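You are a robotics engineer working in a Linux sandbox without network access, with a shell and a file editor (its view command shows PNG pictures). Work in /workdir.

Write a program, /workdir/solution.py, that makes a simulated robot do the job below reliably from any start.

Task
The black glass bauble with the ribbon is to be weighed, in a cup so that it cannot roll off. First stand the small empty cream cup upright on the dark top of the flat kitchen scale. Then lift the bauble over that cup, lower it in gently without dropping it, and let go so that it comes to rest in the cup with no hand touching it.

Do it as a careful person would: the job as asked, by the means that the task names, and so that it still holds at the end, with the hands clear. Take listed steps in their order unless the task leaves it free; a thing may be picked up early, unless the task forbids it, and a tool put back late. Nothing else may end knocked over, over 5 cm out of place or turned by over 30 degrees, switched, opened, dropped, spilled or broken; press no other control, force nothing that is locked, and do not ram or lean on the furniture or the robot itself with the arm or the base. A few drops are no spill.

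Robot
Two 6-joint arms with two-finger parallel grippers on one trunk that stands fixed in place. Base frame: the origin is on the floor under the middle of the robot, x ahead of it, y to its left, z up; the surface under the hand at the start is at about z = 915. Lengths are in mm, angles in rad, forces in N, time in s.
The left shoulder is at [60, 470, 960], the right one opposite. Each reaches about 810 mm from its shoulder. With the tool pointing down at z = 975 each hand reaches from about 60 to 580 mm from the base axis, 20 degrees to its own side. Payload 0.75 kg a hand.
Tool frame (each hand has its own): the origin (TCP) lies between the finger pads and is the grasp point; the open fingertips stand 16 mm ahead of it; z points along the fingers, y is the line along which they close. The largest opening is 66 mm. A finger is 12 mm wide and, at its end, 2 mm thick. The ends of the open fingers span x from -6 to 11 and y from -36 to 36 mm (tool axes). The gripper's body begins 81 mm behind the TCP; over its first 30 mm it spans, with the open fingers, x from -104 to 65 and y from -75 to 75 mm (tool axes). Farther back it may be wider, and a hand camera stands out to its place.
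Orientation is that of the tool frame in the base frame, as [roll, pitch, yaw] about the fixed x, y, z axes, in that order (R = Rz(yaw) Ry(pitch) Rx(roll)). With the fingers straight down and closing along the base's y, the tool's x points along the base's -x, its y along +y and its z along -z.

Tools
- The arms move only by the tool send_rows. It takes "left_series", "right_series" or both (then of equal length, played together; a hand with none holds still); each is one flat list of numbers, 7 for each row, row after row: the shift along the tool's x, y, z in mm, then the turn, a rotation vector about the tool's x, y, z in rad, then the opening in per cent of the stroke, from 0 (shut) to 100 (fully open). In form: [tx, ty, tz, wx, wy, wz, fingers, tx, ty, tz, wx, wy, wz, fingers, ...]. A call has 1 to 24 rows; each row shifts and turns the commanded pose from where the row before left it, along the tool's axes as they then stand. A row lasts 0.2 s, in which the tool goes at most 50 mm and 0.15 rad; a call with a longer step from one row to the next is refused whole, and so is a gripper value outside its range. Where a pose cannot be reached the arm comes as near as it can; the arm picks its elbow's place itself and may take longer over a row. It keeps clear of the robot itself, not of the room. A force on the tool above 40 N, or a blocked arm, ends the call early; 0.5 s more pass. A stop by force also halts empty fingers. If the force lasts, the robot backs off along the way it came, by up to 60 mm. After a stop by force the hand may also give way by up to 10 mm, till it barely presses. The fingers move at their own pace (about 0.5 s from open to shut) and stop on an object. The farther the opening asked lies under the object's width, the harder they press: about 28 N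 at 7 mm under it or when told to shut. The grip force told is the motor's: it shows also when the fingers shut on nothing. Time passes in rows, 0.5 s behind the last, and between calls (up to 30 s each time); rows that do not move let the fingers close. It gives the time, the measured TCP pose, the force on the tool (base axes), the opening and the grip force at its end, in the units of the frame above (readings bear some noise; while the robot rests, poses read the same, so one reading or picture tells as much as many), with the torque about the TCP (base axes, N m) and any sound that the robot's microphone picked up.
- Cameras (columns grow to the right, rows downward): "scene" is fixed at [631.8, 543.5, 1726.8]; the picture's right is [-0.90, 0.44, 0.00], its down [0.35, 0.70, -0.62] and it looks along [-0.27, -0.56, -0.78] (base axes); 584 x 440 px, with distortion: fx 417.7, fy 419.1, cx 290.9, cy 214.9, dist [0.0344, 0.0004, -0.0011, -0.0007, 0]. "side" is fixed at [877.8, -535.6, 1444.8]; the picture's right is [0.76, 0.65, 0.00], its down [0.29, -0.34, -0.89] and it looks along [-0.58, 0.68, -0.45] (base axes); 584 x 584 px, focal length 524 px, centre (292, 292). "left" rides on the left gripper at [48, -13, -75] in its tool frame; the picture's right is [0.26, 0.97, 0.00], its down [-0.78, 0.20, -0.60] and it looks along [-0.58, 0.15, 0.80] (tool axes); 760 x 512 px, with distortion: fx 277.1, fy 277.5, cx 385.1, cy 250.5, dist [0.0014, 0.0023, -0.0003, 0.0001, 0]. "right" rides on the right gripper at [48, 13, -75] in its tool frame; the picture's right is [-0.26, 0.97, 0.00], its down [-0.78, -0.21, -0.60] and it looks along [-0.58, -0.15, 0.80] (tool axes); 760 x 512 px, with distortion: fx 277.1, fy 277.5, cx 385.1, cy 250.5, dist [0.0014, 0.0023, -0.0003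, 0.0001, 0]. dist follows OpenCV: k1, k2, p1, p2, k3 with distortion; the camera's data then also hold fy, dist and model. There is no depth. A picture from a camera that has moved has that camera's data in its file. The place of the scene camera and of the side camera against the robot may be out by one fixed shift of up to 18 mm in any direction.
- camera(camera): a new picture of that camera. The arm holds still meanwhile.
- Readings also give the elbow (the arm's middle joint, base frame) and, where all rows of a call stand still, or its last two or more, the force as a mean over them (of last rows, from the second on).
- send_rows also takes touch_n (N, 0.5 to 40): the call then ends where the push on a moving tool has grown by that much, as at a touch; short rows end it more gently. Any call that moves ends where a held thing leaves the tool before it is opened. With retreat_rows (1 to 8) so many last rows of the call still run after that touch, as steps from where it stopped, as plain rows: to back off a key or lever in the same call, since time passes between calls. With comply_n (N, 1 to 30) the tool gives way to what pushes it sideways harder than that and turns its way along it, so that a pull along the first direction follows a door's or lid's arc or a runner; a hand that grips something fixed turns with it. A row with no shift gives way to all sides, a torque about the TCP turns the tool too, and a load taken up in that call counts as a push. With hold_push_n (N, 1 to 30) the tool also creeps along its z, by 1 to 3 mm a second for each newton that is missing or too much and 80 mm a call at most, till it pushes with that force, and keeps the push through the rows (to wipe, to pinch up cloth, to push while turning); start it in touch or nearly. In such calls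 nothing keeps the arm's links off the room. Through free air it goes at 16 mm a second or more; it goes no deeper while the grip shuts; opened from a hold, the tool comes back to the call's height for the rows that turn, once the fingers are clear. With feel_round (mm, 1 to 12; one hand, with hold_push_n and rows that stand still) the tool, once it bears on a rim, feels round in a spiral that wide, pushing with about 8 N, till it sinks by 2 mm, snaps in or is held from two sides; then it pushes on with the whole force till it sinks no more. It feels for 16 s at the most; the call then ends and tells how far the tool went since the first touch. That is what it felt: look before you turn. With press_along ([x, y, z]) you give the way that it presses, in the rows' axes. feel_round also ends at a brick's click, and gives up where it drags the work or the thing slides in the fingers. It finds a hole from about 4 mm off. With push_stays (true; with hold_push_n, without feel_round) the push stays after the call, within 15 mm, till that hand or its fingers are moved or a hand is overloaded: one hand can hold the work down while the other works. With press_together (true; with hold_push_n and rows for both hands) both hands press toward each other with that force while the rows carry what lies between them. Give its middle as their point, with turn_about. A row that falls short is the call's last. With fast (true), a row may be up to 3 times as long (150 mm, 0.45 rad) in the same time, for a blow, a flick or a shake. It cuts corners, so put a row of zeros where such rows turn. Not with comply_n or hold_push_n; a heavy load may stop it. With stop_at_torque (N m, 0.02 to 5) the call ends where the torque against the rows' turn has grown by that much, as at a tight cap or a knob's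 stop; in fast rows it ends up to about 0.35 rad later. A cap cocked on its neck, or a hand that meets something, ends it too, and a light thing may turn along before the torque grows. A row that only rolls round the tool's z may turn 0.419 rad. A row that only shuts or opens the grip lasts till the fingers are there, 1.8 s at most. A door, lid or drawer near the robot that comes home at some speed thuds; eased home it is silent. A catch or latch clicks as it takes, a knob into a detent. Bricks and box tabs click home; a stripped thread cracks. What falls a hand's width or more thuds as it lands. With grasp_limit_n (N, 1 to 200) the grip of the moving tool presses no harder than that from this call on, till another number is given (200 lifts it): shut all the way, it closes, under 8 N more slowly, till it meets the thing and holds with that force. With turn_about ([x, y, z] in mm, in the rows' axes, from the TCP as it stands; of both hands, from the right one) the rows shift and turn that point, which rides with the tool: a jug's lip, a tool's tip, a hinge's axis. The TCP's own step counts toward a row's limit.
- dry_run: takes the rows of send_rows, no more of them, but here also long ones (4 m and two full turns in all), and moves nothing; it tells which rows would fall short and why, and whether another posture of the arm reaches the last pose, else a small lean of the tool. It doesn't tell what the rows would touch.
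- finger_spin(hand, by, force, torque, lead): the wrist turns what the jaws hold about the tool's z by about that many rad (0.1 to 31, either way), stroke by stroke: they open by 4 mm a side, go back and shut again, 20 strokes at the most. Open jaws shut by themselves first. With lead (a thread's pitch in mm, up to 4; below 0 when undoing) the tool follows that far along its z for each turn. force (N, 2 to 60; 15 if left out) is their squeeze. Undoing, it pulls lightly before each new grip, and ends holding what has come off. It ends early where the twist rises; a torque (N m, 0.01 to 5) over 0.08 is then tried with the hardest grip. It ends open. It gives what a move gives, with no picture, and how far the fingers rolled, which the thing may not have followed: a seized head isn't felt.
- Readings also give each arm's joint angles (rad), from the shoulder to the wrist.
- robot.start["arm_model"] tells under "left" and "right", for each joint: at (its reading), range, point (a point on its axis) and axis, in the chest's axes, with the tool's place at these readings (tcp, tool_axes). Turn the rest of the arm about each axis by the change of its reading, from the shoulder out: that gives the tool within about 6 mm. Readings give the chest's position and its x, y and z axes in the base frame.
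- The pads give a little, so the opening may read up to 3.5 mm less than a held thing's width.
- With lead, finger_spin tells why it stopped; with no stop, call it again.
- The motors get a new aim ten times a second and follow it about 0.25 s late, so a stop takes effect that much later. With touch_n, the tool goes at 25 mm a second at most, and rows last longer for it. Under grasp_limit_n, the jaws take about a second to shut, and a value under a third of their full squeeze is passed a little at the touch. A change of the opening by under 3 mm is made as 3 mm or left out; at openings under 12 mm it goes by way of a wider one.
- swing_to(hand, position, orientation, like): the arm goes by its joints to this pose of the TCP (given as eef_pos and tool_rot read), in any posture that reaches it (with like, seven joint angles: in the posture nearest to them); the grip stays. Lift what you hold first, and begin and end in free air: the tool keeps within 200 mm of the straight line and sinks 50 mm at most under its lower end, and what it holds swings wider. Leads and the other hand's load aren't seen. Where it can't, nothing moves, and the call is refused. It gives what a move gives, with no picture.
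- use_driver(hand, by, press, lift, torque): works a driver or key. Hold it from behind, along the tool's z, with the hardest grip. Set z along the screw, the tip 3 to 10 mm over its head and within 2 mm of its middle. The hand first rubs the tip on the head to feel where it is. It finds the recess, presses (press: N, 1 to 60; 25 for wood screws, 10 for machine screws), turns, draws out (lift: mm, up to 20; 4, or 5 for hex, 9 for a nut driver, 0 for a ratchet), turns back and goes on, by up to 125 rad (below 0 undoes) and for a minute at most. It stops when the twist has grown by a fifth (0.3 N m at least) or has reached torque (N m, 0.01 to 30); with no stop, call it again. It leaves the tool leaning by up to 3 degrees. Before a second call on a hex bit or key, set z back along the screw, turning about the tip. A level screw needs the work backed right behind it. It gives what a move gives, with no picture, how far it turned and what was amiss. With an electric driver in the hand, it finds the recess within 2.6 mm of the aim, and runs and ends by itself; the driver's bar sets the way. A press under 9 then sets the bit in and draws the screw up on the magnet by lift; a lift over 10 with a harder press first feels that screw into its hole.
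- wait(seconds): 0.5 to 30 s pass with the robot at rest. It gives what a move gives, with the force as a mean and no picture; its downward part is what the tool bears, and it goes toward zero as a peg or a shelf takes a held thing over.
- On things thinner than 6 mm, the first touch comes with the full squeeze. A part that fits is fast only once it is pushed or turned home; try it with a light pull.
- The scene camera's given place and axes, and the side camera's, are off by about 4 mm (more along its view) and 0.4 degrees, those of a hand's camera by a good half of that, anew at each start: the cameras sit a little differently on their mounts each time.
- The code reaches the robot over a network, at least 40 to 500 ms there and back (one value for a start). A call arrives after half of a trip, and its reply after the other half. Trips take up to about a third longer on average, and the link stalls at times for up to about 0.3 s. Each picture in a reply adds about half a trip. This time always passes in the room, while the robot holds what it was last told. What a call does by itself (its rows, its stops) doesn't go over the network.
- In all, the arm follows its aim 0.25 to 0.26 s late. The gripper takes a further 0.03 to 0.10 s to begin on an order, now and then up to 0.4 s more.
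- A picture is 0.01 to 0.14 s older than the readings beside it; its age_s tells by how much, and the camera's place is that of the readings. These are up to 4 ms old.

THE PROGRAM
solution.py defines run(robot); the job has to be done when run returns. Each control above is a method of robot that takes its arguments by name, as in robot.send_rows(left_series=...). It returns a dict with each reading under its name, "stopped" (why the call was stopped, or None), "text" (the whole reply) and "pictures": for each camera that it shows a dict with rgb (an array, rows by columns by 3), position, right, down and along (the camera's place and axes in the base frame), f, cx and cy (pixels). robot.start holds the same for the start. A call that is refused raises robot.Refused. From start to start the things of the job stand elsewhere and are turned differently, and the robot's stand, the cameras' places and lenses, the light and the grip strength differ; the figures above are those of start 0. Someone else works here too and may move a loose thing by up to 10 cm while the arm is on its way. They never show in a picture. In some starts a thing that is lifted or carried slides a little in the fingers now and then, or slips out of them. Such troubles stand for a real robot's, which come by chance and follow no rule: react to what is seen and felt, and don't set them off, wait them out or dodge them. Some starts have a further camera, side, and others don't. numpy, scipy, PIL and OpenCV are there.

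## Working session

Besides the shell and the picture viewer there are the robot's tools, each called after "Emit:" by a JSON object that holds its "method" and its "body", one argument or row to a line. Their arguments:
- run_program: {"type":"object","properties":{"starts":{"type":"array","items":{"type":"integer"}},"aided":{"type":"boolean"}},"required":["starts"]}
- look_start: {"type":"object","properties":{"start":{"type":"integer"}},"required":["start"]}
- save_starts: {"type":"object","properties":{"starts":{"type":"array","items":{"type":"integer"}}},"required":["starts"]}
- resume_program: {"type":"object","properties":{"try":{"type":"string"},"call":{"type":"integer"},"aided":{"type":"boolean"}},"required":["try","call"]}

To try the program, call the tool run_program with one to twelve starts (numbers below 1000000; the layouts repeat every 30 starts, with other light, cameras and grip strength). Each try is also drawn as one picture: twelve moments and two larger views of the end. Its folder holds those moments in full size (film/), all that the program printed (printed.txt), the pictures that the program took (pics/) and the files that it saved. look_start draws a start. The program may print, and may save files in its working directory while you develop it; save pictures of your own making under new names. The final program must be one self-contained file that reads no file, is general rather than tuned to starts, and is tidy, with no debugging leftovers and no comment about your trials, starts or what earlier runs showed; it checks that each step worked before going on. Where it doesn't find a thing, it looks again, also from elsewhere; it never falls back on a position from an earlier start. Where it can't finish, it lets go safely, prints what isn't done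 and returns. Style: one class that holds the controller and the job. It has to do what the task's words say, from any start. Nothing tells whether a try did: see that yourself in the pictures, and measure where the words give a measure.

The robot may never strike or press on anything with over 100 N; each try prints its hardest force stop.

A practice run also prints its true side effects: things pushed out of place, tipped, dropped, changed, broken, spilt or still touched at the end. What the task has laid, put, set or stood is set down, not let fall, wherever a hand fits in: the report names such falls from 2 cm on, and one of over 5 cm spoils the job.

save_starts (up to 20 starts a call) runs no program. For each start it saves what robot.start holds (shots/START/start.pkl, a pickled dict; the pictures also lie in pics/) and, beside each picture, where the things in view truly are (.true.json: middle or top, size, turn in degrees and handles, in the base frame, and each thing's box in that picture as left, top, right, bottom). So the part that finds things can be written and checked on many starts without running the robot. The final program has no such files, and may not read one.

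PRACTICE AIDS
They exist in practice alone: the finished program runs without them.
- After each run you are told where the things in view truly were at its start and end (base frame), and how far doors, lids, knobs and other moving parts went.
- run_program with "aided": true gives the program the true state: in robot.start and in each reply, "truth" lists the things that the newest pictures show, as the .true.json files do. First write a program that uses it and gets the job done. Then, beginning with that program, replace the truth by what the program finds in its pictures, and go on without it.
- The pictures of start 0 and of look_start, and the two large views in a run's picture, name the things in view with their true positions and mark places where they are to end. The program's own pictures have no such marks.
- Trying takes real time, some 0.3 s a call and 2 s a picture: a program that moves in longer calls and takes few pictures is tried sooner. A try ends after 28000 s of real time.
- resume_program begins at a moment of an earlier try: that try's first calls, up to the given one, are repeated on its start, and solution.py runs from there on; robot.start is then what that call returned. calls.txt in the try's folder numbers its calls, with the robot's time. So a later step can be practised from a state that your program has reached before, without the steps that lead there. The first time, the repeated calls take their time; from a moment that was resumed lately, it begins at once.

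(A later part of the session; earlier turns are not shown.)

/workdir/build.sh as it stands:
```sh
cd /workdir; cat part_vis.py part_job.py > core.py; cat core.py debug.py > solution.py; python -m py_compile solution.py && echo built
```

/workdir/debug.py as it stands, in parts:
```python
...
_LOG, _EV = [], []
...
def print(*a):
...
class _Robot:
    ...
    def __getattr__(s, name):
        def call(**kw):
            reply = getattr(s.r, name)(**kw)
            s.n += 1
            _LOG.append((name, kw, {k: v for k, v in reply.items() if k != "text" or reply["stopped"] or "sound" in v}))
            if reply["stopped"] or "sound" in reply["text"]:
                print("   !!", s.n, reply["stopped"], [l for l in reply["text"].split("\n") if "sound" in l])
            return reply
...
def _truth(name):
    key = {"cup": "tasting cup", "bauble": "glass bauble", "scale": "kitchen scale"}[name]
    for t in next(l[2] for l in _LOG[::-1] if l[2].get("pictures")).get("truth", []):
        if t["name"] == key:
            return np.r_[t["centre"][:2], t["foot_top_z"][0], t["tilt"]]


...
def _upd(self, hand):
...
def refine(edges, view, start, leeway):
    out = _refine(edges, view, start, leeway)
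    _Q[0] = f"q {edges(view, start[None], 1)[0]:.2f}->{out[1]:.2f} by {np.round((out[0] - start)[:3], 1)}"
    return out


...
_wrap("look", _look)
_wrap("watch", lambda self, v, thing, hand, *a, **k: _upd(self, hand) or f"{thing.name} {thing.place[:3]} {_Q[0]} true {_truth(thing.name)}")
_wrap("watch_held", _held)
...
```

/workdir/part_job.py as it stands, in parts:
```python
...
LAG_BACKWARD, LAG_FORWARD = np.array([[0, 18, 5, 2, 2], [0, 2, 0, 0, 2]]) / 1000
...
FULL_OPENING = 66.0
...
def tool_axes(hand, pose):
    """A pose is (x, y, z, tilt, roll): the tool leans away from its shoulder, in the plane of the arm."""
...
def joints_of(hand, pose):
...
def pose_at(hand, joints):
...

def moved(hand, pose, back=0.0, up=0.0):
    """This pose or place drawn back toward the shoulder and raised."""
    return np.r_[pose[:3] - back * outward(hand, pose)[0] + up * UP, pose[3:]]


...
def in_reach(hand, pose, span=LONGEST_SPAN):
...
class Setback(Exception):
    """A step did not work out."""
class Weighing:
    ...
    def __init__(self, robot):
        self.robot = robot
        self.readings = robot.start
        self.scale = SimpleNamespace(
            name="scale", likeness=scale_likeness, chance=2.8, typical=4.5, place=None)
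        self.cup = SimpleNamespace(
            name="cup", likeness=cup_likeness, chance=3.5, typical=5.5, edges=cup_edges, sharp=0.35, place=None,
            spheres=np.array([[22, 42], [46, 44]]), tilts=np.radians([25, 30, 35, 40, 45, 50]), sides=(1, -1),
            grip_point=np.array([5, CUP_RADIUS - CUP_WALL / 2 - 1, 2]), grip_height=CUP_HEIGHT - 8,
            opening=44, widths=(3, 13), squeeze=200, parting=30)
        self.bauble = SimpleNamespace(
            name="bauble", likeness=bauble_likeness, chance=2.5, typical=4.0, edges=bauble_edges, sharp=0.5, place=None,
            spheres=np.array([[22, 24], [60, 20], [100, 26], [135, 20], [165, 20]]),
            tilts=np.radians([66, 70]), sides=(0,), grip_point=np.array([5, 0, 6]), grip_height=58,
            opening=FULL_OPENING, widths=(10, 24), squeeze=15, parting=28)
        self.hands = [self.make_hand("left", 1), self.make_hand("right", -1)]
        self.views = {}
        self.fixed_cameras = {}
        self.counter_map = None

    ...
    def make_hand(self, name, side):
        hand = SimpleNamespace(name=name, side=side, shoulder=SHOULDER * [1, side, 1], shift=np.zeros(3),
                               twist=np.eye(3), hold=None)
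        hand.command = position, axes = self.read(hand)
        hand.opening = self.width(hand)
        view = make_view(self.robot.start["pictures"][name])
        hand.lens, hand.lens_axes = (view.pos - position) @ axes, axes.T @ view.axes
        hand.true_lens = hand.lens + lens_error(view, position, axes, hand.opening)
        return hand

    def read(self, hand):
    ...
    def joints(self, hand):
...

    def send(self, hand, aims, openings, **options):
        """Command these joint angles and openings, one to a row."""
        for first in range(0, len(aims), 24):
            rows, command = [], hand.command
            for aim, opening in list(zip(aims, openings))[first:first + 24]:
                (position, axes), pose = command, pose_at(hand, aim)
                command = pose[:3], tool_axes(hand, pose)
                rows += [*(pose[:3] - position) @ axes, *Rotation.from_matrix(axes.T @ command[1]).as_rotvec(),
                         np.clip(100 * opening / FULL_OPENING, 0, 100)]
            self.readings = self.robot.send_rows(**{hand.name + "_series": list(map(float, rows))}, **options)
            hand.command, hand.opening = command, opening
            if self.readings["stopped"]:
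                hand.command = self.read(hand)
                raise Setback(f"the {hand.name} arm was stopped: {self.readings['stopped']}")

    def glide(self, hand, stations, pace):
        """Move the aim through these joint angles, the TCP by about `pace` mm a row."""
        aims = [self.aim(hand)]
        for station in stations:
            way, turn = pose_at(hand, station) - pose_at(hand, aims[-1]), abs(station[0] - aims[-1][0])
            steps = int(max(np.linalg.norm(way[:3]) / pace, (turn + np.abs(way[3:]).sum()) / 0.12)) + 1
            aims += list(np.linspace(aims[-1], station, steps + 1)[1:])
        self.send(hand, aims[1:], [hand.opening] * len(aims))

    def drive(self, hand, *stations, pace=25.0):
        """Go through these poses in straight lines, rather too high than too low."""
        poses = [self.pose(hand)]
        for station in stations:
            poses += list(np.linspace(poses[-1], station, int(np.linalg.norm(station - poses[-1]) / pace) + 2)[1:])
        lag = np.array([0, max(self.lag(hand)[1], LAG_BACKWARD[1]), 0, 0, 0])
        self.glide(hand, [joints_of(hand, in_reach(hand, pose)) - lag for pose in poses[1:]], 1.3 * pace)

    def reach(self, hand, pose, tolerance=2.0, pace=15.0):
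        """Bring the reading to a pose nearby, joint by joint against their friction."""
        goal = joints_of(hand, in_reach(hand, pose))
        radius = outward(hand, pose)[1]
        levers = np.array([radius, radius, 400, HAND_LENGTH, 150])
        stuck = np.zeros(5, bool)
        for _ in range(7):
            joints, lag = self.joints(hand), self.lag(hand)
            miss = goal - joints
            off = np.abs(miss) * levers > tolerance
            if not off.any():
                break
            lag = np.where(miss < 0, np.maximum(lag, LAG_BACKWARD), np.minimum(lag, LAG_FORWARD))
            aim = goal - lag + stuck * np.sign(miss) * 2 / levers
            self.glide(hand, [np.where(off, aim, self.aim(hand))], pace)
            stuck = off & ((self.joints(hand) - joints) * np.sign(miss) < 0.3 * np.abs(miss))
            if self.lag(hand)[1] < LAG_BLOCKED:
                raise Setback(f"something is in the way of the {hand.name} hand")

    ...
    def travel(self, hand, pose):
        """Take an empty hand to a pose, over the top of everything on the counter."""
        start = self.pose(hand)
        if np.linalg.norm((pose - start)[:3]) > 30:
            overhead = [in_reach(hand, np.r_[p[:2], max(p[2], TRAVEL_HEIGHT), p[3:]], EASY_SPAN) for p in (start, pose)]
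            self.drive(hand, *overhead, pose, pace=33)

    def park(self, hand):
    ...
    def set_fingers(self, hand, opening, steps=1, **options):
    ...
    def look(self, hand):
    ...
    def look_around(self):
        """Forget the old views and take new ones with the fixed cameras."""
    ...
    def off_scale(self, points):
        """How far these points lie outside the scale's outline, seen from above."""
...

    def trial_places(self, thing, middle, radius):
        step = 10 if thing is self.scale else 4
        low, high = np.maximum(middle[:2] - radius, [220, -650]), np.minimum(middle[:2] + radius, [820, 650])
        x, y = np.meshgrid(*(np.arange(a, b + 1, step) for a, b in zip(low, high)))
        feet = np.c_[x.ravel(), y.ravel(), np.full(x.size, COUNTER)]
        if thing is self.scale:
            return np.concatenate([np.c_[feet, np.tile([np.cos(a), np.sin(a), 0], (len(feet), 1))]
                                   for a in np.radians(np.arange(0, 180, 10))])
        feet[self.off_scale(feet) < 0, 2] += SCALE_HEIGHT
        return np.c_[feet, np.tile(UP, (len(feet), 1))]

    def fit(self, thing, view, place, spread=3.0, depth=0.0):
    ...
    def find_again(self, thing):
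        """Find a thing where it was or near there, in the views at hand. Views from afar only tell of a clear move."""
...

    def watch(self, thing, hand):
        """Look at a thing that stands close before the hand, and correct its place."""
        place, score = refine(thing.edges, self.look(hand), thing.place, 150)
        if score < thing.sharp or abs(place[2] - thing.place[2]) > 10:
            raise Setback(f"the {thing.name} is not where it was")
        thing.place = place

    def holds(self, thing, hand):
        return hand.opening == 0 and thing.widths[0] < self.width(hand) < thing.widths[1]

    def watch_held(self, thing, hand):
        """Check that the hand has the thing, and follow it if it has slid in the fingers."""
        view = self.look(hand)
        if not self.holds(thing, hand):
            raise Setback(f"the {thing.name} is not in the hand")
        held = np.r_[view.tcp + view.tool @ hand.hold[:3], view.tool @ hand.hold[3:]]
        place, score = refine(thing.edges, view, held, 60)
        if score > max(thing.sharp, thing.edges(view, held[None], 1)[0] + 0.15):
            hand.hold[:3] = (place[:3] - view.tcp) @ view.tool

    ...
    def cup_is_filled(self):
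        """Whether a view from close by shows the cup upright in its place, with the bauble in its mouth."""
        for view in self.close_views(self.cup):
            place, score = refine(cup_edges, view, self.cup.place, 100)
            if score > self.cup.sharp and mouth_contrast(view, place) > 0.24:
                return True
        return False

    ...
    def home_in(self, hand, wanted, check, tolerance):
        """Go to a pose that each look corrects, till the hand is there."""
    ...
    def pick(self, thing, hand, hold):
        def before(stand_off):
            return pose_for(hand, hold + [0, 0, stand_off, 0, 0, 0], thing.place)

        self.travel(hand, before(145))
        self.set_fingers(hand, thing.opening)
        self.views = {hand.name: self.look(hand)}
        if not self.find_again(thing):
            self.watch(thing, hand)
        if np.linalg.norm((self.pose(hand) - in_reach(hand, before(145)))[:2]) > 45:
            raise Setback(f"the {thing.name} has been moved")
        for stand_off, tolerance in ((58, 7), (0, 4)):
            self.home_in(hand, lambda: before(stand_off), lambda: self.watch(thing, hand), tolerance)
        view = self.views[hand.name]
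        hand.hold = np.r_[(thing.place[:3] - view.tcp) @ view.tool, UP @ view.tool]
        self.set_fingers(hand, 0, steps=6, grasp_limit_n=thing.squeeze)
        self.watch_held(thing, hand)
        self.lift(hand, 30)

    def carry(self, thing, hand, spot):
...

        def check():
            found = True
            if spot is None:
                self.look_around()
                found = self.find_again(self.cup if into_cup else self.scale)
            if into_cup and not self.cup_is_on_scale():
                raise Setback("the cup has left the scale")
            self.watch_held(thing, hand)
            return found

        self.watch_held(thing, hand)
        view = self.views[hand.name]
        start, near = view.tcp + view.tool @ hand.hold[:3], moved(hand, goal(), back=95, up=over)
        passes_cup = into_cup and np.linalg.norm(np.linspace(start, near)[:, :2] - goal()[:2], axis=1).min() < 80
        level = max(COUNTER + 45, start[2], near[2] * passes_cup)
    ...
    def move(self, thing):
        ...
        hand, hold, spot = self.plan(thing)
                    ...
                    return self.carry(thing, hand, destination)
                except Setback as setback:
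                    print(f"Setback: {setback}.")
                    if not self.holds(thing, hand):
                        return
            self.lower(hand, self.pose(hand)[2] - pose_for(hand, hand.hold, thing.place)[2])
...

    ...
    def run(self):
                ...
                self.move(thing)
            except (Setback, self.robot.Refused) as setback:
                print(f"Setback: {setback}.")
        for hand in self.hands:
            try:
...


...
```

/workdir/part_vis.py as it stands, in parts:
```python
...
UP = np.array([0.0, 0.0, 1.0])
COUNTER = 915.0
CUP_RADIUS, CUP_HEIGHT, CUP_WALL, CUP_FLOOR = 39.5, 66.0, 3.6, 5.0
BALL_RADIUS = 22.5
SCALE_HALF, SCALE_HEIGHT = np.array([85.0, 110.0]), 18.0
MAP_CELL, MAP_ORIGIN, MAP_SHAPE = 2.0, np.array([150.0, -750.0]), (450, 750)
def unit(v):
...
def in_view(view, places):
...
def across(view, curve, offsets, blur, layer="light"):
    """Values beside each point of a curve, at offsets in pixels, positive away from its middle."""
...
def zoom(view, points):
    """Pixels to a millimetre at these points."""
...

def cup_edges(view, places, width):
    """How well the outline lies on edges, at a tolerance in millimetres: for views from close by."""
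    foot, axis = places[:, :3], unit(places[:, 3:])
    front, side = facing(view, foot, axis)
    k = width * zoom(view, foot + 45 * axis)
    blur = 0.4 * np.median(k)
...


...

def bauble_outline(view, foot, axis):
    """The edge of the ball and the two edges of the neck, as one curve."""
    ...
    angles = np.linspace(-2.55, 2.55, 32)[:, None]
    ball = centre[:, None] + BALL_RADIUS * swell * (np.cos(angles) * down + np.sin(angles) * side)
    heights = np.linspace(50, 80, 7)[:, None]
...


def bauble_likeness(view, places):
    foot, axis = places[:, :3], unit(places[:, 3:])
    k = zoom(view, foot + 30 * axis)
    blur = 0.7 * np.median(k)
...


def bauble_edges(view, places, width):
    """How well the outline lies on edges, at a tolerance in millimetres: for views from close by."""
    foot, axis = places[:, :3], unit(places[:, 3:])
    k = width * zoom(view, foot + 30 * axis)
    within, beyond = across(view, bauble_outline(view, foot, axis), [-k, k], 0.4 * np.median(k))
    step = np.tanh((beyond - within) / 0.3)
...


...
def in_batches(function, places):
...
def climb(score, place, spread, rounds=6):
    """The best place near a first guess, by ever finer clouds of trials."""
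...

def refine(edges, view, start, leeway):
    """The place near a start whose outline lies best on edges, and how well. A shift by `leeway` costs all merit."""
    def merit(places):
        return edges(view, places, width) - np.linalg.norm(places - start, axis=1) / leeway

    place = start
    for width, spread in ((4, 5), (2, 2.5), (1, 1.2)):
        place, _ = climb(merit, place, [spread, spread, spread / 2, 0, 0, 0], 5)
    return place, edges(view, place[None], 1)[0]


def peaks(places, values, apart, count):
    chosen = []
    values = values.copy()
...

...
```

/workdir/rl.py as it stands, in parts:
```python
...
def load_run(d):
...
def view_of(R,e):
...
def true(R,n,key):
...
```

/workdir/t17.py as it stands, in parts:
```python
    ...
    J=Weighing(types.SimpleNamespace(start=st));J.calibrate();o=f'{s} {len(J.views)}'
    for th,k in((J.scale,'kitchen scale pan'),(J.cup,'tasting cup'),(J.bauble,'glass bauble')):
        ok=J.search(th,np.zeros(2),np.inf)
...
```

View /workdir/v/a.png

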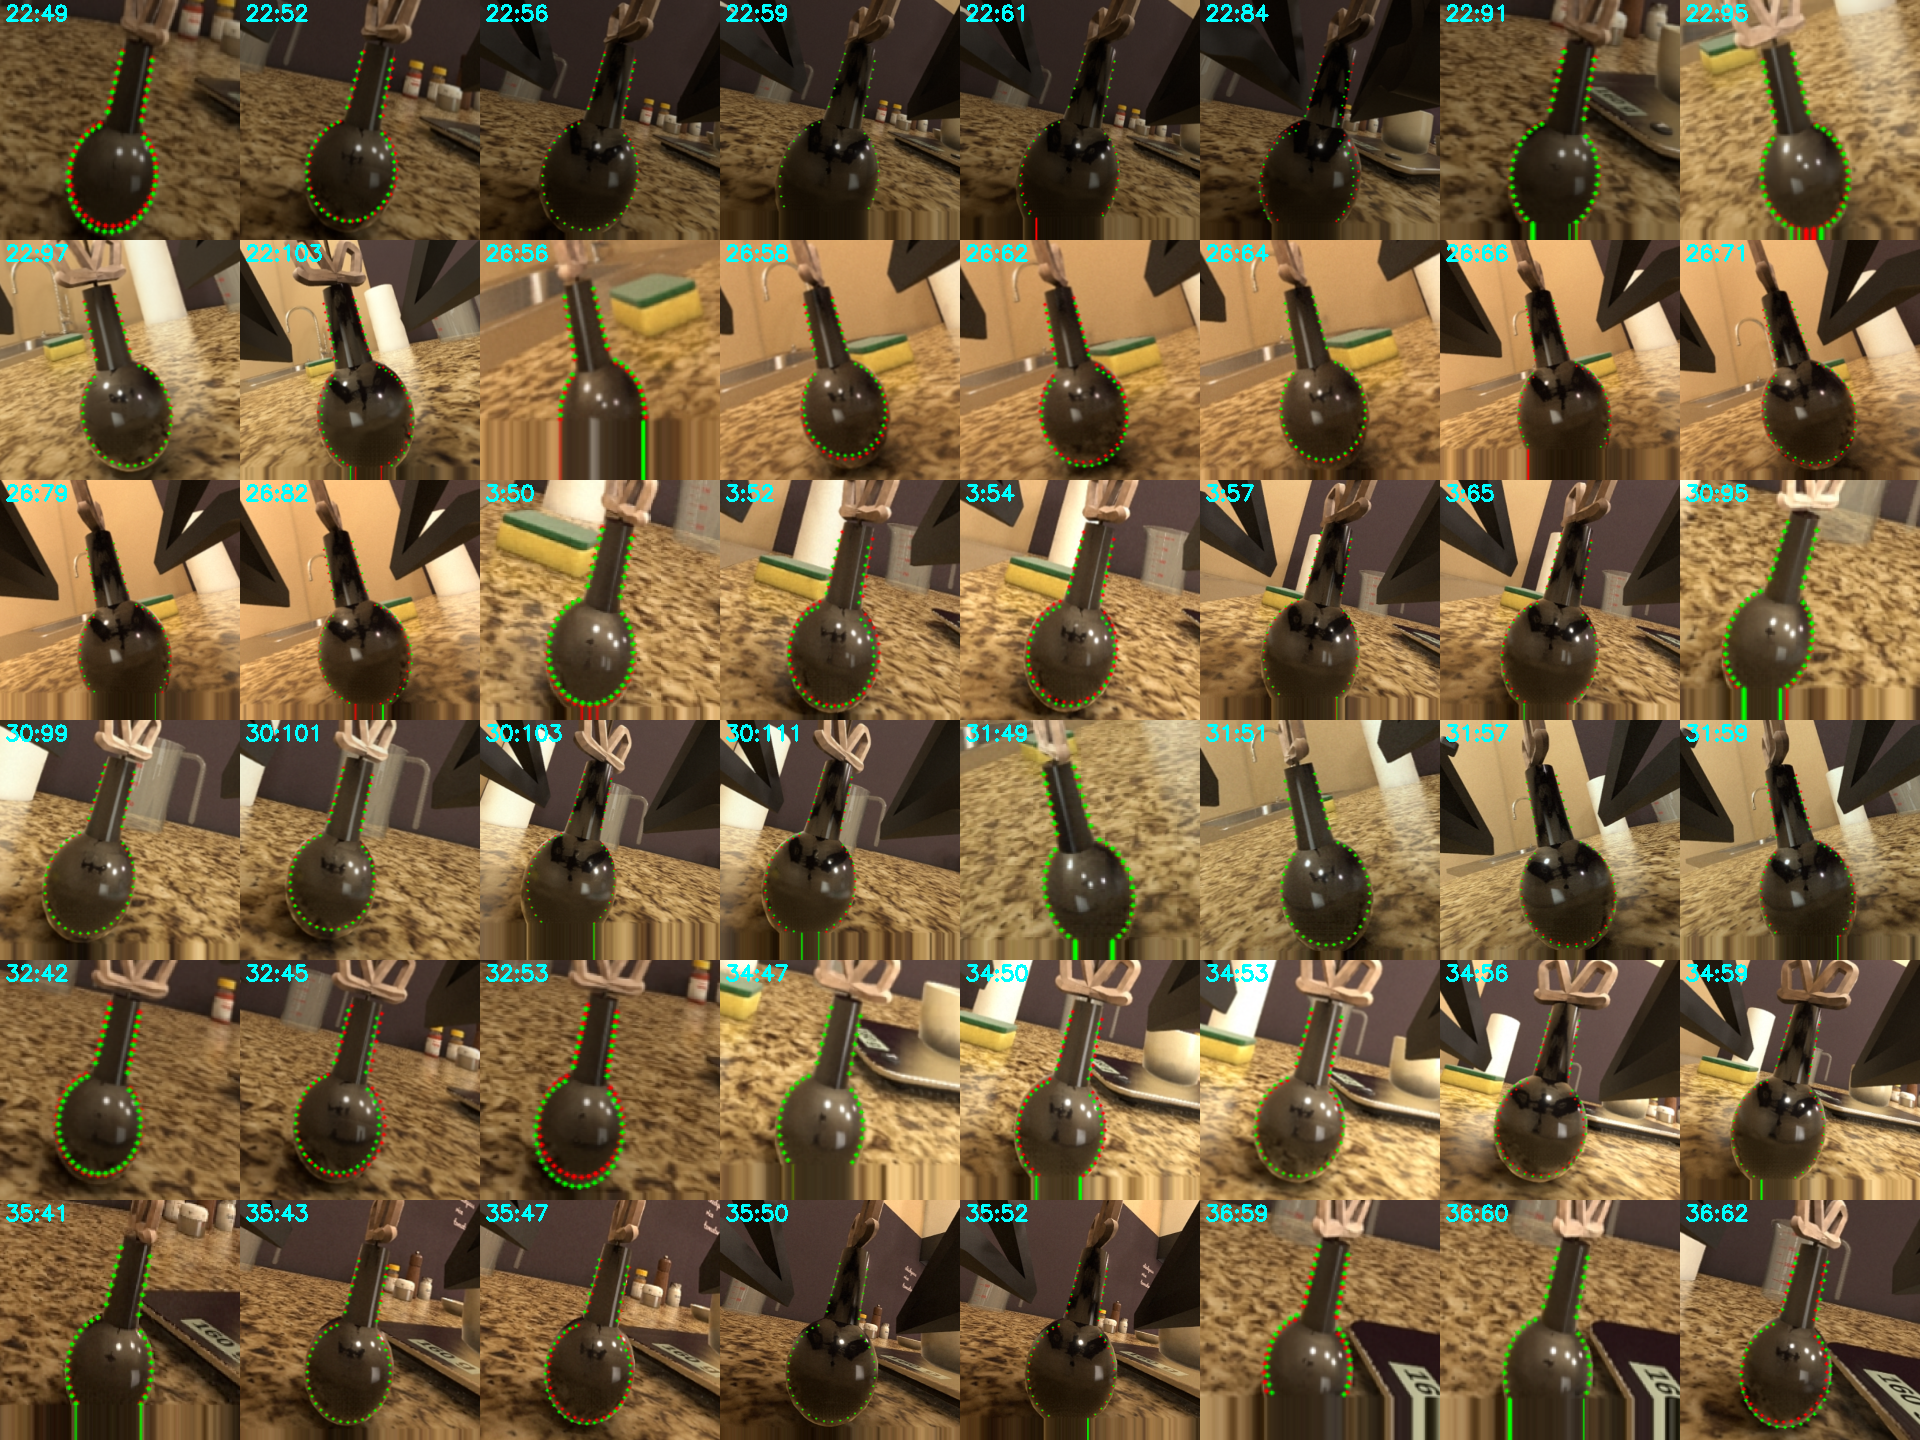

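```bash
cd /workdir && python - <<'E'
import re
s=open('part_job.py').read()
a=s.index("    def send(self, hand, aims"); b=s.index("    def reach(self, hand, pose")
s=s[:a]+'''    def send(self, hand, aims, openings, **options):
        """Command these joint angles and openings, one to a row. Tells whether the arm took all rows."""
        for first in range(0, len(aims), 24):
            rows, command, lag = [], hand.command, self.lag(hand)
            for aim, opening in list(zip(aims, openings))[first:first + 24]:
                (position, axes), command = command, frame_at(hand, aim)
                rows += [*(command[0] - position) @ axes, *Rotation.from_matrix(axes.T @ command[1]).as_rotvec(),
                         np.clip(100 * opening / FULL_OPENING, 0, 100)]
            self.readings = self.call("send_rows", **{hand.name + "_series": list(map(float, rows))}, **options)
            hand.command, hand.opening = command, opening
            if self.readings["stopped"] or any("out of reach" in key for key in self.readings):
                hand.command, hand.adrift = frame_at(hand, self.joints(hand) - lag * [0, 1, 0, 0, 0]), True
                if self.readings["stopped"]:
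                    raise Setback(f"the {hand.name} arm was stopped: {self.readings['stopped']}")
                return False
        return True

    def call(self, control, **arguments):
        try:
            return getattr(self.robot, control)(**arguments)
        except self.robot.Refused as refusal:
            raise Setback(f"{control} was refused: {refusal}") from refusal

    def renew_command(self, hand):
        """Rows only tell steps from the last command: in free air, give one that is known outright."""
        if hand.adrift:
            position, axes = frame_at(hand, self.joints(hand))
            self.readings = self.call(
                "swing_to", hand=hand.name, position=position.tolist(), like=self.readings[hand.name + "_joint angles"],
                orientation=Rotation.from_matrix(axes).as_euler("xyz").tolist())
            hand.command, hand.adrift = (position, axes), False

    def glide(self, hand, stations, pace):
        """Move the aim through these joint angles, the TCP by about `pace` mm a row, and slowly past a straight wrist."""
        for _ in range(4):
            aims = [self.aim(hand)]
            for station in stations:
                while (rest := station - aims[-1]).any():
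                    way = 100 * (pose_at(hand, aims[-1] + rest / 100) - pose_at(hand, aims[-1]))
                    steps = max(np.linalg.norm(way[:3]) / pace, (abs(rest[0]) + np.abs(way[3:]).sum()) / 0.12,
                                abs(rest[3]) / max(0.3 * abs(aims[-1][3]), 0.008))
                    aims.append(station if steps <= 1 else aims[-1] + rest / np.ceil(steps))
            if self.send(hand, aims[1:], [hand.opening] * len(aims)):
                return
            stations = stations[np.linalg.norm(stations - self.aim(hand), axis=1).argmin():]
        raise Setback(f"the {hand.name} arm cannot get there")

    def drive(self, hand, *stations, pace=25.0):
        """Go through these poses in straight lines, rather too high than too low."""
        poses = [self.pose(hand)]
        for station in stations:
            poses += list(np.linspace(poses[-1], station, int(np.linalg.norm(station - poses[-1]) / pace) + 2)[1:])
        lag = np.array([0, np.clip(self.lag(hand)[1], LAG_BACKWARD[1], 0.07), 0, 0, 0])
        self.glide(hand, [joints_of(hand, in_reach(hand, pose)) - lag for pose in poses[1:]], 1.3 * pace)

'''+s[b:]
s=s.replace('''def moved(hand, pose''','''def frame_at(hand, joints):
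    pose = pose_at(hand, joints)
    return pose[:3], tool_axes(hand, pose)


def moved(hand, pose''')
s=s.replace("twist=np.eye(3), hold=None)","twist=np.eye(3), hold=None, adrift=True)")
s=s.replace('''            self.drive(hand, *overhead, pose, pace=33)
''','''            if hand.adrift:
                self.drive(hand, overhead.pop(0))
                self.renew_command(hand)
            self.drive(hand, *overhead, pose, pace=33)
''')
s=s.replace('''            except (Setback, self.robot.Refused) as setback:
                print(f"Setback: {setback}.")
        for hand''','''            except Setback as setback:
                print(f"Setback: {setback}.")
                self.look_around()
        for hand''')
s=s.replace("except (Setback, self.robot.Refused) as setback","except Setback as setback")
s=s.replace('''        place, score = refine(thing.edges, self.look(hand), thing.place, 150)
        if score < thing.sharp or abs(place[2] - thing.place[2]) > 10:
''','''        place, score = refine(thing.edges, self.look(hand), self.grounded(thing.place), [150, 150, 50])
        if score < thing.sharp:
''')
s=s.replace("refine(thing.edges, view, held, 60)","refine(thing.edges, view, held, [60, 60, 60])")
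s=s.replace("refine(cup_edges, view, self.cup.place, 100)","refine(cup_edges, view, self.cup.place, [100, 100, 100])")
s=s.replace('''        feet = np.c_[x.ravel(), y.ravel(), np.full(x.size, COUNTER)]
        if thing is self.scale:
''','''        feet = np.c_[x.ravel(), y.ravel(), np.full(x.size, COUNTER)]
        if thing is self.scale:
''')
s=s.replace('''        feet[self.off_scale(feet) < 0, 2] += SCALE_HEIGHT
        return np.c_[feet, np.tile(UP, (len(feet), 1))]
''','''        return self.grounded(np.c_[feet, np.tile(UP, (len(feet), 1))])
''')
s=s.replace('''    def trial_places(self''','''    def grounded(self, places):
        """These places at the height of what they stand on."""
        return places + (COUNTER + SCALE_HEIGHT * (self.off_scale(places) < 0) - places[..., 2])[..., None] * np.eye(6)[2]

    def trial_places(self''')
open('part_job.py','w').write(s)
v=open('part_vis.py').read()
a=v.index("def refine("); b=v.index("def peaks(")
v=v[:a]+'''def refine(edges, view, start, leeway):
    """The place near a start whose outline lies best on edges, and how well. A shift by `leeway` costs all merit."""
    def merit(places):
        return edges(view, places) - np.linalg.norm((places - start)[:, :3] / leeway, axis=1)

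    ray = unit((start[:3] - view.pos) * [1, 1, 0])
    shifts = np.mgrid[-20:21:2, -14:15:1.4, -10:11:2].reshape(3, -1).T @ [ray, np.cross(UP, ray), UP]
    trials = start + np.c_[shifts, 0 * shifts]
    place, _ = climb(merit, trials[in_batches(merit, trials).argmax()], [1, 1, 1, 0, 0, 0], 4)
    return place, edges(view, place[None])[0]


'''+v[b:]
v=v.replace('''def cup_edges(view, places, width):
    """How well the outline lies on edges, at a tolerance in millimetres: for views from close by."""''','''def cup_edges(view, places):
    """How well the outline lies on edges, to within a millimetre: for views from close by."""''')
v=v.replace("k = width * zoom(view, foot + 45 * axis)","k = zoom(view, foot + 45 * axis)")
v=v.replace('''def bauble_edges(view, places, width):
    """How well the outline lies on edges, at a tolerance in millimetres: for views from close by."""''','''def bauble_edges(view, places):
    """How well the outline lies on edges, to within a millimetre: for views from close by."""''')
v=v.replace("k = width * zoom(view, foot + 30 * axis)","k = zoom(view, foot + 30 * axis)")
v=v.replace("def bauble_outline(view, foot, axis):","def bauble_outline(view, foot, axis, radius=BALL_RADIUS):")
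v=v.replace("ball = centre[:, None] + BALL_RADIUS * swell","ball = centre[:, None] + radius * swell")
v=v.replace("within, beyond = across(view, bauble_outline(view, foot, axis), [-k, k], 0.4 * np.median(k))","within, beyond = across(view, bauble_outline(view, foot, axis, DARK_RADIUS), [-k, k], 0.4 * np.median(k))")
v=v.replace("BALL_RADIUS = 22.5\n","BALL_RADIUS, DARK_RADIUS = 22.5, 21.8\n")
open('part_vis.py','w').write(v)
s=open('part_job.py').read().replace("thing.edges(view, held[None], 1)[0]","thing.edges(view, held[None])[0]");open('part_job.py','w').write(s)
d=open('debug.py').read().replace("edges(view, start[None], 1)","edges(view, start[None])").replace('''            if reply["stopped"] or "sound" in reply["text"]:''','''            if any("out of reach" in k for k in reply):
                print("   !! short", s.n, [v[:110] for k, v in reply.items() if "out of reach" in k])
            if reply["stopped"] or "sound" in reply["text"]:''');open('debug.py','w').write(d)
E
sh build.sh
cat > t24.py <<'E'
# refine from perturbed starts, standing things in close views
from rl import *
import time
rnd=np.random.default_rng(1);name=sys.argv[1];key={'cup':'tasting cup','bauble':'glass bauble'}[name];edges=cup_edges if name=='cup' else bauble_edges
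for d in sys.argv[2:]:
    R=load_run(d);o=d
    for e in R.ev:
        t=true(R,e['n'],key);p=e['places'][name]
        if t is None or e['hold'] is not None or t['tilt']>5 or t['foot_top_z'][0]>920:continue
        T=np.r_[t['centre'][:2],t['foot_top_z'][0]];dist=np.linalg.norm(e['tcp']-T-60*UP)
        if dist>175 or (d.endswith('32') and e['n']>54):continue
        v=view_of(R,e);p=np.r_[p[:2],915,UP]
        if not in_view(v,p):continue
        t0=time.time();out=[refine(edges,v,p+np.r_[rnd.normal(0,3,2),0,0,0,0],[150,150,50]) for _ in range(3)];P=np.array([x[0][:3] for x in out])
        neg=max(refine(edges,v,p+np.r_[45*np.cos(a),45*np.sin(a),0,0,0,0],[150,150,50])[1] for a in(1,2.6,4.1,5.7))
        o+=f"\n  {e['n']} {dist:.0f} {np.round(np.median(P,0)-T)} ~{np.ptp(P,axis=0).max():.0f} q {min(x[1] for x in out):.2f} neg {neg:.2f}"
    print(o.replace('\n',' |'))
print((time.time()-t0)/7)
E
(OMP_NUM_THREADS=1 python t24.py bauble 008_start22 008_start26 008_start3 009_start3{0,1,2,4,5,6,7,8,9} 009_start40 > /tmp/b.txt &  OMP_NUM_THREADS=1 python t24.py cup 008_start22 008_start26 008_start3 009_start3{0,1,2,4,5,6,7,8,9} 009_start40 > /tmp/c.txt; wait); cat /tmp/b.txt /tmp/c.txt | tr -s ' '
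```

```text
built
008_start22 | 49 163 [-1. -2. -1.] ~0 q 0.85 neg 0.80 | 52 75 [-1. -1. 1.] ~0 q 0.77 neg 0.60 | 56 16 [-2. -2. -0.] ~0 q 0.78 neg 0.60 | 59 7 [-2. -1. 1.] ~3 q 0.75 neg 0.61 | 61 5 [-2. -1. 1.] ~4 q 0.76 neg 0.56 | 84 3 [ 3. -2. -1.] ~5 q 0.59 neg 0.66 | 91 150 [-1. -3. -1.] ~0 q 0.83 neg 0.67 | 95 160 [-2. 3. -1.] ~1 q 0.92 neg 0.81 | 97 59 [-3. 2. -0.] ~1 q 0.93 neg 0.69 | 103 7 [-3. 1. -0.] ~0 q 0.95 neg 0.57
008_start26 | 56 157 [ 1. 8. -2.] ~6 q 0.85 neg 0.87 | 58 54 [ 3. 9. -0.] ~1 q 0.91 neg 0.70 | 62 55 [ 3. 9. -0.] ~4 q 0.91 neg 0.69 | 64 56 [ 2. 9. -1.] ~3 q 0.90 neg 0.59 | 66 10 [ 0. 6. -0.] ~0 q 0.93 neg 0.58 | 71 13 [1. 7. 0.] ~1 q 0.93 neg 0.64 | 79 9 [ 0. 7. -0.] ~0 q 0.93 neg 0.55 | 82 7 [-0. 6. -0.] ~2 q 0.93 neg 0.61
008_start3 | 50 161 [ 2. -1. -0.] ~3 q 0.89 neg 0.44 | 52 60 [-0. -2. 1.] ~2 q 0.78 neg 0.53 | 54 59 [ 3. -2. 0.] ~2 q 0.82 neg 0.56 | 57 5 [-1. -1. 1.] ~0 q 0.90 neg 0.45 | 65 5 [-1. -1. 1.] ~0 q 0.85 neg 0.42
009_start30 | 95 163 [ 7. 9. -0.] ~0 q 0.87 neg 0.76 | 99 55 [11. 7. 0.] ~6 q 0.81 neg 0.47 | 101 55 [7. 8. 0.] ~1 q 0.86 neg 0.44 | 103 13 [5. 8. 1.] ~0 q 0.87 neg 0.44 | 111 12 [5. 9. 1.] ~0 q 0.87 neg 0.47
009_start31 | 49 162 [-1. 3. -1.] ~0 q 0.93 neg 0.81 | 51 57 [-0. 4. -0.] ~1 q 0.93 neg 0.59 | 57 4 [-2. 2. 0.] ~0 q 0.96 neg 0.66 | 59 6 [-2. 2. 0.] ~0 q 0.96 neg 0.57
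009_start32 | 42 151 [5. 4. 1.] ~0 q 0.82 neg 0.65 | 45 73 [3. 5. 1.] ~0 q 0.74 neg 0.55 | 53 158 [5. 4. 1.] ~0 q 0.77 neg 0.76
009_start34 | 47 137 [ 4. 3. -1.] ~1 q 0.84 neg 0.73 | 50 61 [ 4. 3. -0.] ~0 q 0.81 neg 0.62 | 53 63 [ 4. 4. -1.] ~0 q 0.75 neg 0.55 | 56 13 [ 7. 2. -1.] ~3 q 0.78 neg 0.52 | 59 7 [ 5. 3. -1.] ~2 q 0.80 neg 0.55
009_start35 | 41 155 [ 6. -5. -2.] ~1 q 0.76 neg 0.76 | 43 51 [ 7. -7. -4.] ~0 q 0.74 neg 0.46 | 47 56 [ 5. -3. -1.] ~4 q 0.69 neg 0.44 | 50 3 [ 4. -5. -1.] ~0 q 0.77 neg 0.69 | 52 6 [ 6. -4. -0.] ~2 q 0.75 neg 0.56
009_start36 | 59 160 [ 7. -1. -3.] ~0 q 0.79 neg 0.78 | 60 160 [ 7. -1. -3.] ~0 q 0.80 neg 0.77 | 62 61 [ 5. -0. -2.] ~3 q 0.68 neg 0.63 | 69 166 [ 7. -2. -3.] ~0 q 0.77 neg 0.74 | 71 55 [ 6. -0. -2.] ~9 q 0.68 neg 0.58 | 73 6 [ 7. -1. -0.] ~0 q 0.75 neg 0.58 | 79 3 [ 2. 1. -0.] ~4 q 0.74 neg 0.44
009_start37 | 50 157 [-0. 2. 1.] ~0 q 0.79 neg 0.67 | 52 58 [ 2. -0. -0.] ~1 q 0.74 neg 0.55 | 54 56 [ 2. 0. -0.] ~3 q 0.72 neg 0.58 | 58 8 [0. 1. 0.] ~3 q 0.83 neg 0.62 | 61 7 [ 0. 1. -0.] ~1 q 0.82 neg 0.66
009_start38 | 46 153 [ 1. -7. -2.] ~1 q 0.77 neg 0.45 | 49 74 [ 6. -4. -2.] ~1 q 0.73 neg 0.45 | 51 61 [ 5. -3. -5.] ~0 q 0.74 neg 0.45 | 53 12 [ 3. -3. -1.] ~1 q 0.75 neg 0.49 | 58 7 [ 5. -2. -1.] ~0 q 0.80 neg 0.51
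009_start39 | 60 161 [ 3. -2. -1.] ~1 q 0.85 neg 0.69 | 63 60 [-1. -0. 1.] ~0 q 0.73 neg 0.57 | 66 7 [-0. -1. 0.] ~0 q 0.80 neg 0.61
009_start40 | 97 161 [13. 12. 0.] ~1 q 0.79 neg 0.81 | 100 49 [19. 11. -0.] ~6 q 0.76 neg 0.62 | 102 22 [15. 13. 1.] ~1 q 0.81 neg 0.50 | 105 20 [15. 13. 0.] ~1 q 0.80 neg 0.57
0.13584981645856584
008_start22 | 3 153 [-3. 1. 0.] ~0 q 0.66 neg 0.25 | 7 73 [-4. 2. 1.] ~0 q 0.66 neg 0.24 | 9 40 [-1. 2. -3.] ~0 q 0.56 neg 0.26 | 14 40 [-2. 2. -0.] ~0 q 0.57 neg 0.26
008_start26 | 3 143 [-0. 6. 1.] ~1 q 0.59 neg 0.24 | 6 67 [-0. 6. 1.] ~0 q 0.59 neg 0.24 | 10 31 [-1. 6. 2.] ~0 q 0.48 neg 0.19
008_start3 | 3 150 [ 0. -2. 1.] ~0 q 0.67 neg 0.27 | 6 66 [ 0. -2. 2.] ~1 q 0.67 neg 0.31 | 8 36 [ 1. -2. -1.] ~3 q 0.50 neg 0.20
009_start30 | 5 153 [-2. 0. 4.] ~0 q 0.54 neg 0.22 | 8 69 [-2. 1. 0.] ~3 q 0.53 neg 0.27 | 10 40 [-1. 1. 2.] ~0 q 0.57 neg 0.29 | 38 161 [-2. 2. 4.] ~0 q 0.54 neg 0.26 | 42 170 [-1. 6. 1.] ~4 q 0.56 neg 0.22 | 44 67 [-1. 7. 3.] ~0 q 0.69 neg 0.21 | 47 78 [-1. 7. 3.] ~0 q 0.52 neg 0.22 | 50 38 [-1. 6. 1.] ~3 q 0.42 neg 0.20 | 55 41 [-1. 6. 2.] ~0 q 0.48 neg 0.24
009_start31 | 3 153 [-2. 3. 0.] ~0 q 0.66 neg 0.22 | 6 74 [-2. 4. 0.] ~0 q 0.69 neg 0.24 | 8 43 [-3. 4. -0.] ~2 q 0.60 neg 0.21 | 10 40 [ 2. 5. -0.] ~1 q 0.58 neg 0.26
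009_start32 | 3 147 [ 3. -3. 3.] ~0 q 0.65 neg 0.22 | 6 63 [ 4. -3. 3.] ~0 q 0.68 neg 0.25 | 8 32 [ 3. -2. 3.] ~0 q 0.61 neg 0.25
009_start34 | 3 166 [1. 6. 2.] ~0 q 0.60 neg 0.31 | 5 69 [1. 5. 2.] ~0 q 0.59 neg 0.26 | 10 34 [-0. 5. 1.] ~0 q 0.41 neg 0.25
009_start35 | 3 149 [-0. -8. 4.] ~0 q 0.58 neg 0.26 | 5 67 [ 0. -8. 3.] ~0 q 0.61 neg 0.30 | 8 31 [-3. -8. 4.] ~0 q 0.64 neg 0.27
009_start36 | 6 171 [-0. 4. 0.] ~0 q 0.60 neg 0.22 | 12 70 [-1. 4. 1.] ~0 q 0.70 neg 0.25 | 15 36 [-2. 4. 0.] ~0 q 0.41 neg 0.18
009_start37 | 3 151 [-4. 1. 2.] ~0 q 0.57 neg 0.21 | 6 72 [-4. 1. 3.] ~0 q 0.64 neg 0.24 | 8 41 [-3. 2. 1.] ~0 q 0.64 neg 0.22
009_start38 | 3 154 [-3. -4. 0.] ~0 q 0.59 neg 0.30 | 5 73 [-3. -5. 1.] ~0 q 0.63 neg 0.22 | 12 47 [-5. -7. 1.] ~0 q 0.61 neg 0.23
009_start39 | 5 152 [-5. -2. 2.] ~0 q 0.58 neg 0.29 | 8 112 [-29. 53. -0.] ~4 q 0.23 neg 0.33 | 20 150 [-6. -2. 3.] ~0 q 0.63 neg 0.30 | 23 71 [-5. -1. 3.] ~0 q 0.61 neg 0.26 | 26 39 [-6. -2. 3.] ~1 q 0.59 neg 0.26
009_start40 | 6 148 [10. 3. 0.] ~0 q 0.59 neg 0.26 | 8 62 [8. 5. 4.] ~0 q 0.66 neg 0.28 | 12 70 [8. 5. 5.] ~0 q 0.67 neg 0.29 | 14 44 [10. 5. 2.] ~0 q 0.58 neg 0.33 | 49 142 [6. 6. 5.] ~0 q 0.63 neg 0.33 | 54 170 [ 6. 11. 5.] ~4 q 0.51 neg 0.24 | 56 58 [ 6. 10. 3.] ~0 q 0.67 neg 0.39 | 59 69 [7. 9. 3.] ~0 q 0.69 neg 0.28 | 65 26 [10. 9. -1.] ~4 q 0.35 neg 0.22
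0.21476285798209055
```

```bash
cd /workdir && python - <<'E'
s=open('part_job.py').read()
a=s.index("    def watch(self, thing, hand)"); b=s.index("    def holds(self")
s=s[:a]+'''    def watch(self, thing, view, play=16):
        """Correct the place of a thing that stands close before a camera. Tells whether it is still there."""
        start = self.grounded(thing.place)
        place, score = refine(thing.edges, view, start, [150, 150, 50])
        there = score > thing.sharp and np.linalg.norm(place - start) < play
        if there:
            thing.place = place
        return there

'''+s[b:]
s=s.replace('''        self.travel(hand, before(145))
        self.set_fingers(hand, thing.opening)
        self.views = {hand.name: self.look(hand)}
        if not self.find_again(thing):
            self.watch(thing, hand)
        if np.linalg.norm((self.pose(hand) - in_reach(hand, before(145)))[:2]) > 45:
            raise Setback(f"the {thing.name} has been moved")
        for stand_off, tolerance in ((58, 7), (0, 4)):
            self.home_in(hand, lambda: before(stand_off), lambda: self.watch(thing, hand), tolerance)
''','''        def check():
            if not self.watch(thing, self.look(hand)):
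                raise Setback(f"the {thing.name} is not where it was")

        self.travel(hand, before(145))
        self.set_fingers(hand, thing.opening)
        view, expected = self.look(hand), thing.place
        self.views = {hand.name: view}
        there = self.watch(thing, view) or self.find_again(thing) and self.watch(thing, view, 25)
        if not there or np.linalg.norm(thing.place - expected) > 45:
            raise Setback(f"the {thing.name} is not where it was")
        for stand_off, tolerance in ((58, 7), (0, 4)):
            self.home_in(hand, lambda: before(stand_off), check, tolerance)
''')
s=s.replace("sharp=0.35","sharp=0.33")
open('part_job.py','w').write(s)
d=open('debug.py').read().replace('''lambda self, v, thing, hand, *a, **k: _upd(self, hand) or f"{thing.name} {thing.place[:3]}''','''lambda self, ok, thing, *a, **k: _upd(self, next(h for h in self.hands if h.name == _EV[-1]["hand"])) or f"{thing.name} {ok} {thing.place[:3]}''');open('debug.py','w').write(d)
E
sh build.sh; cat > res.py <<'E'
# one line per try: end state from the last truth, setbacks
import sys,glob,re
from rl import *
for d in sorted(glob.glob(f'runs/{sys.argv[1]}_*')):
    R=load_run(d[5:]);T={}
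    for l in R.log:
        for t in l[2].get('truth',[]):T[t['name']]=t
    c,b,p=T['tasting cup'],T['glass bauble'],T['kitchen scale pan']
    tr=open(d+'/trace.txt').read()
    print(d[5:],'cup-pan',np.subtract(c['centre'][:2],p['top'][:2]),c['tilt'],'baub-cup',np.subtract(b['centre'][:2],c['centre'][:2]),b['foot_top_z'],b['tilt'],len(R.log),re.findall(r'^(?:Setback: |Not done|Done|   !!|Traceback)(.{0,40})',tr,re.M))
E
```

```text
built
```

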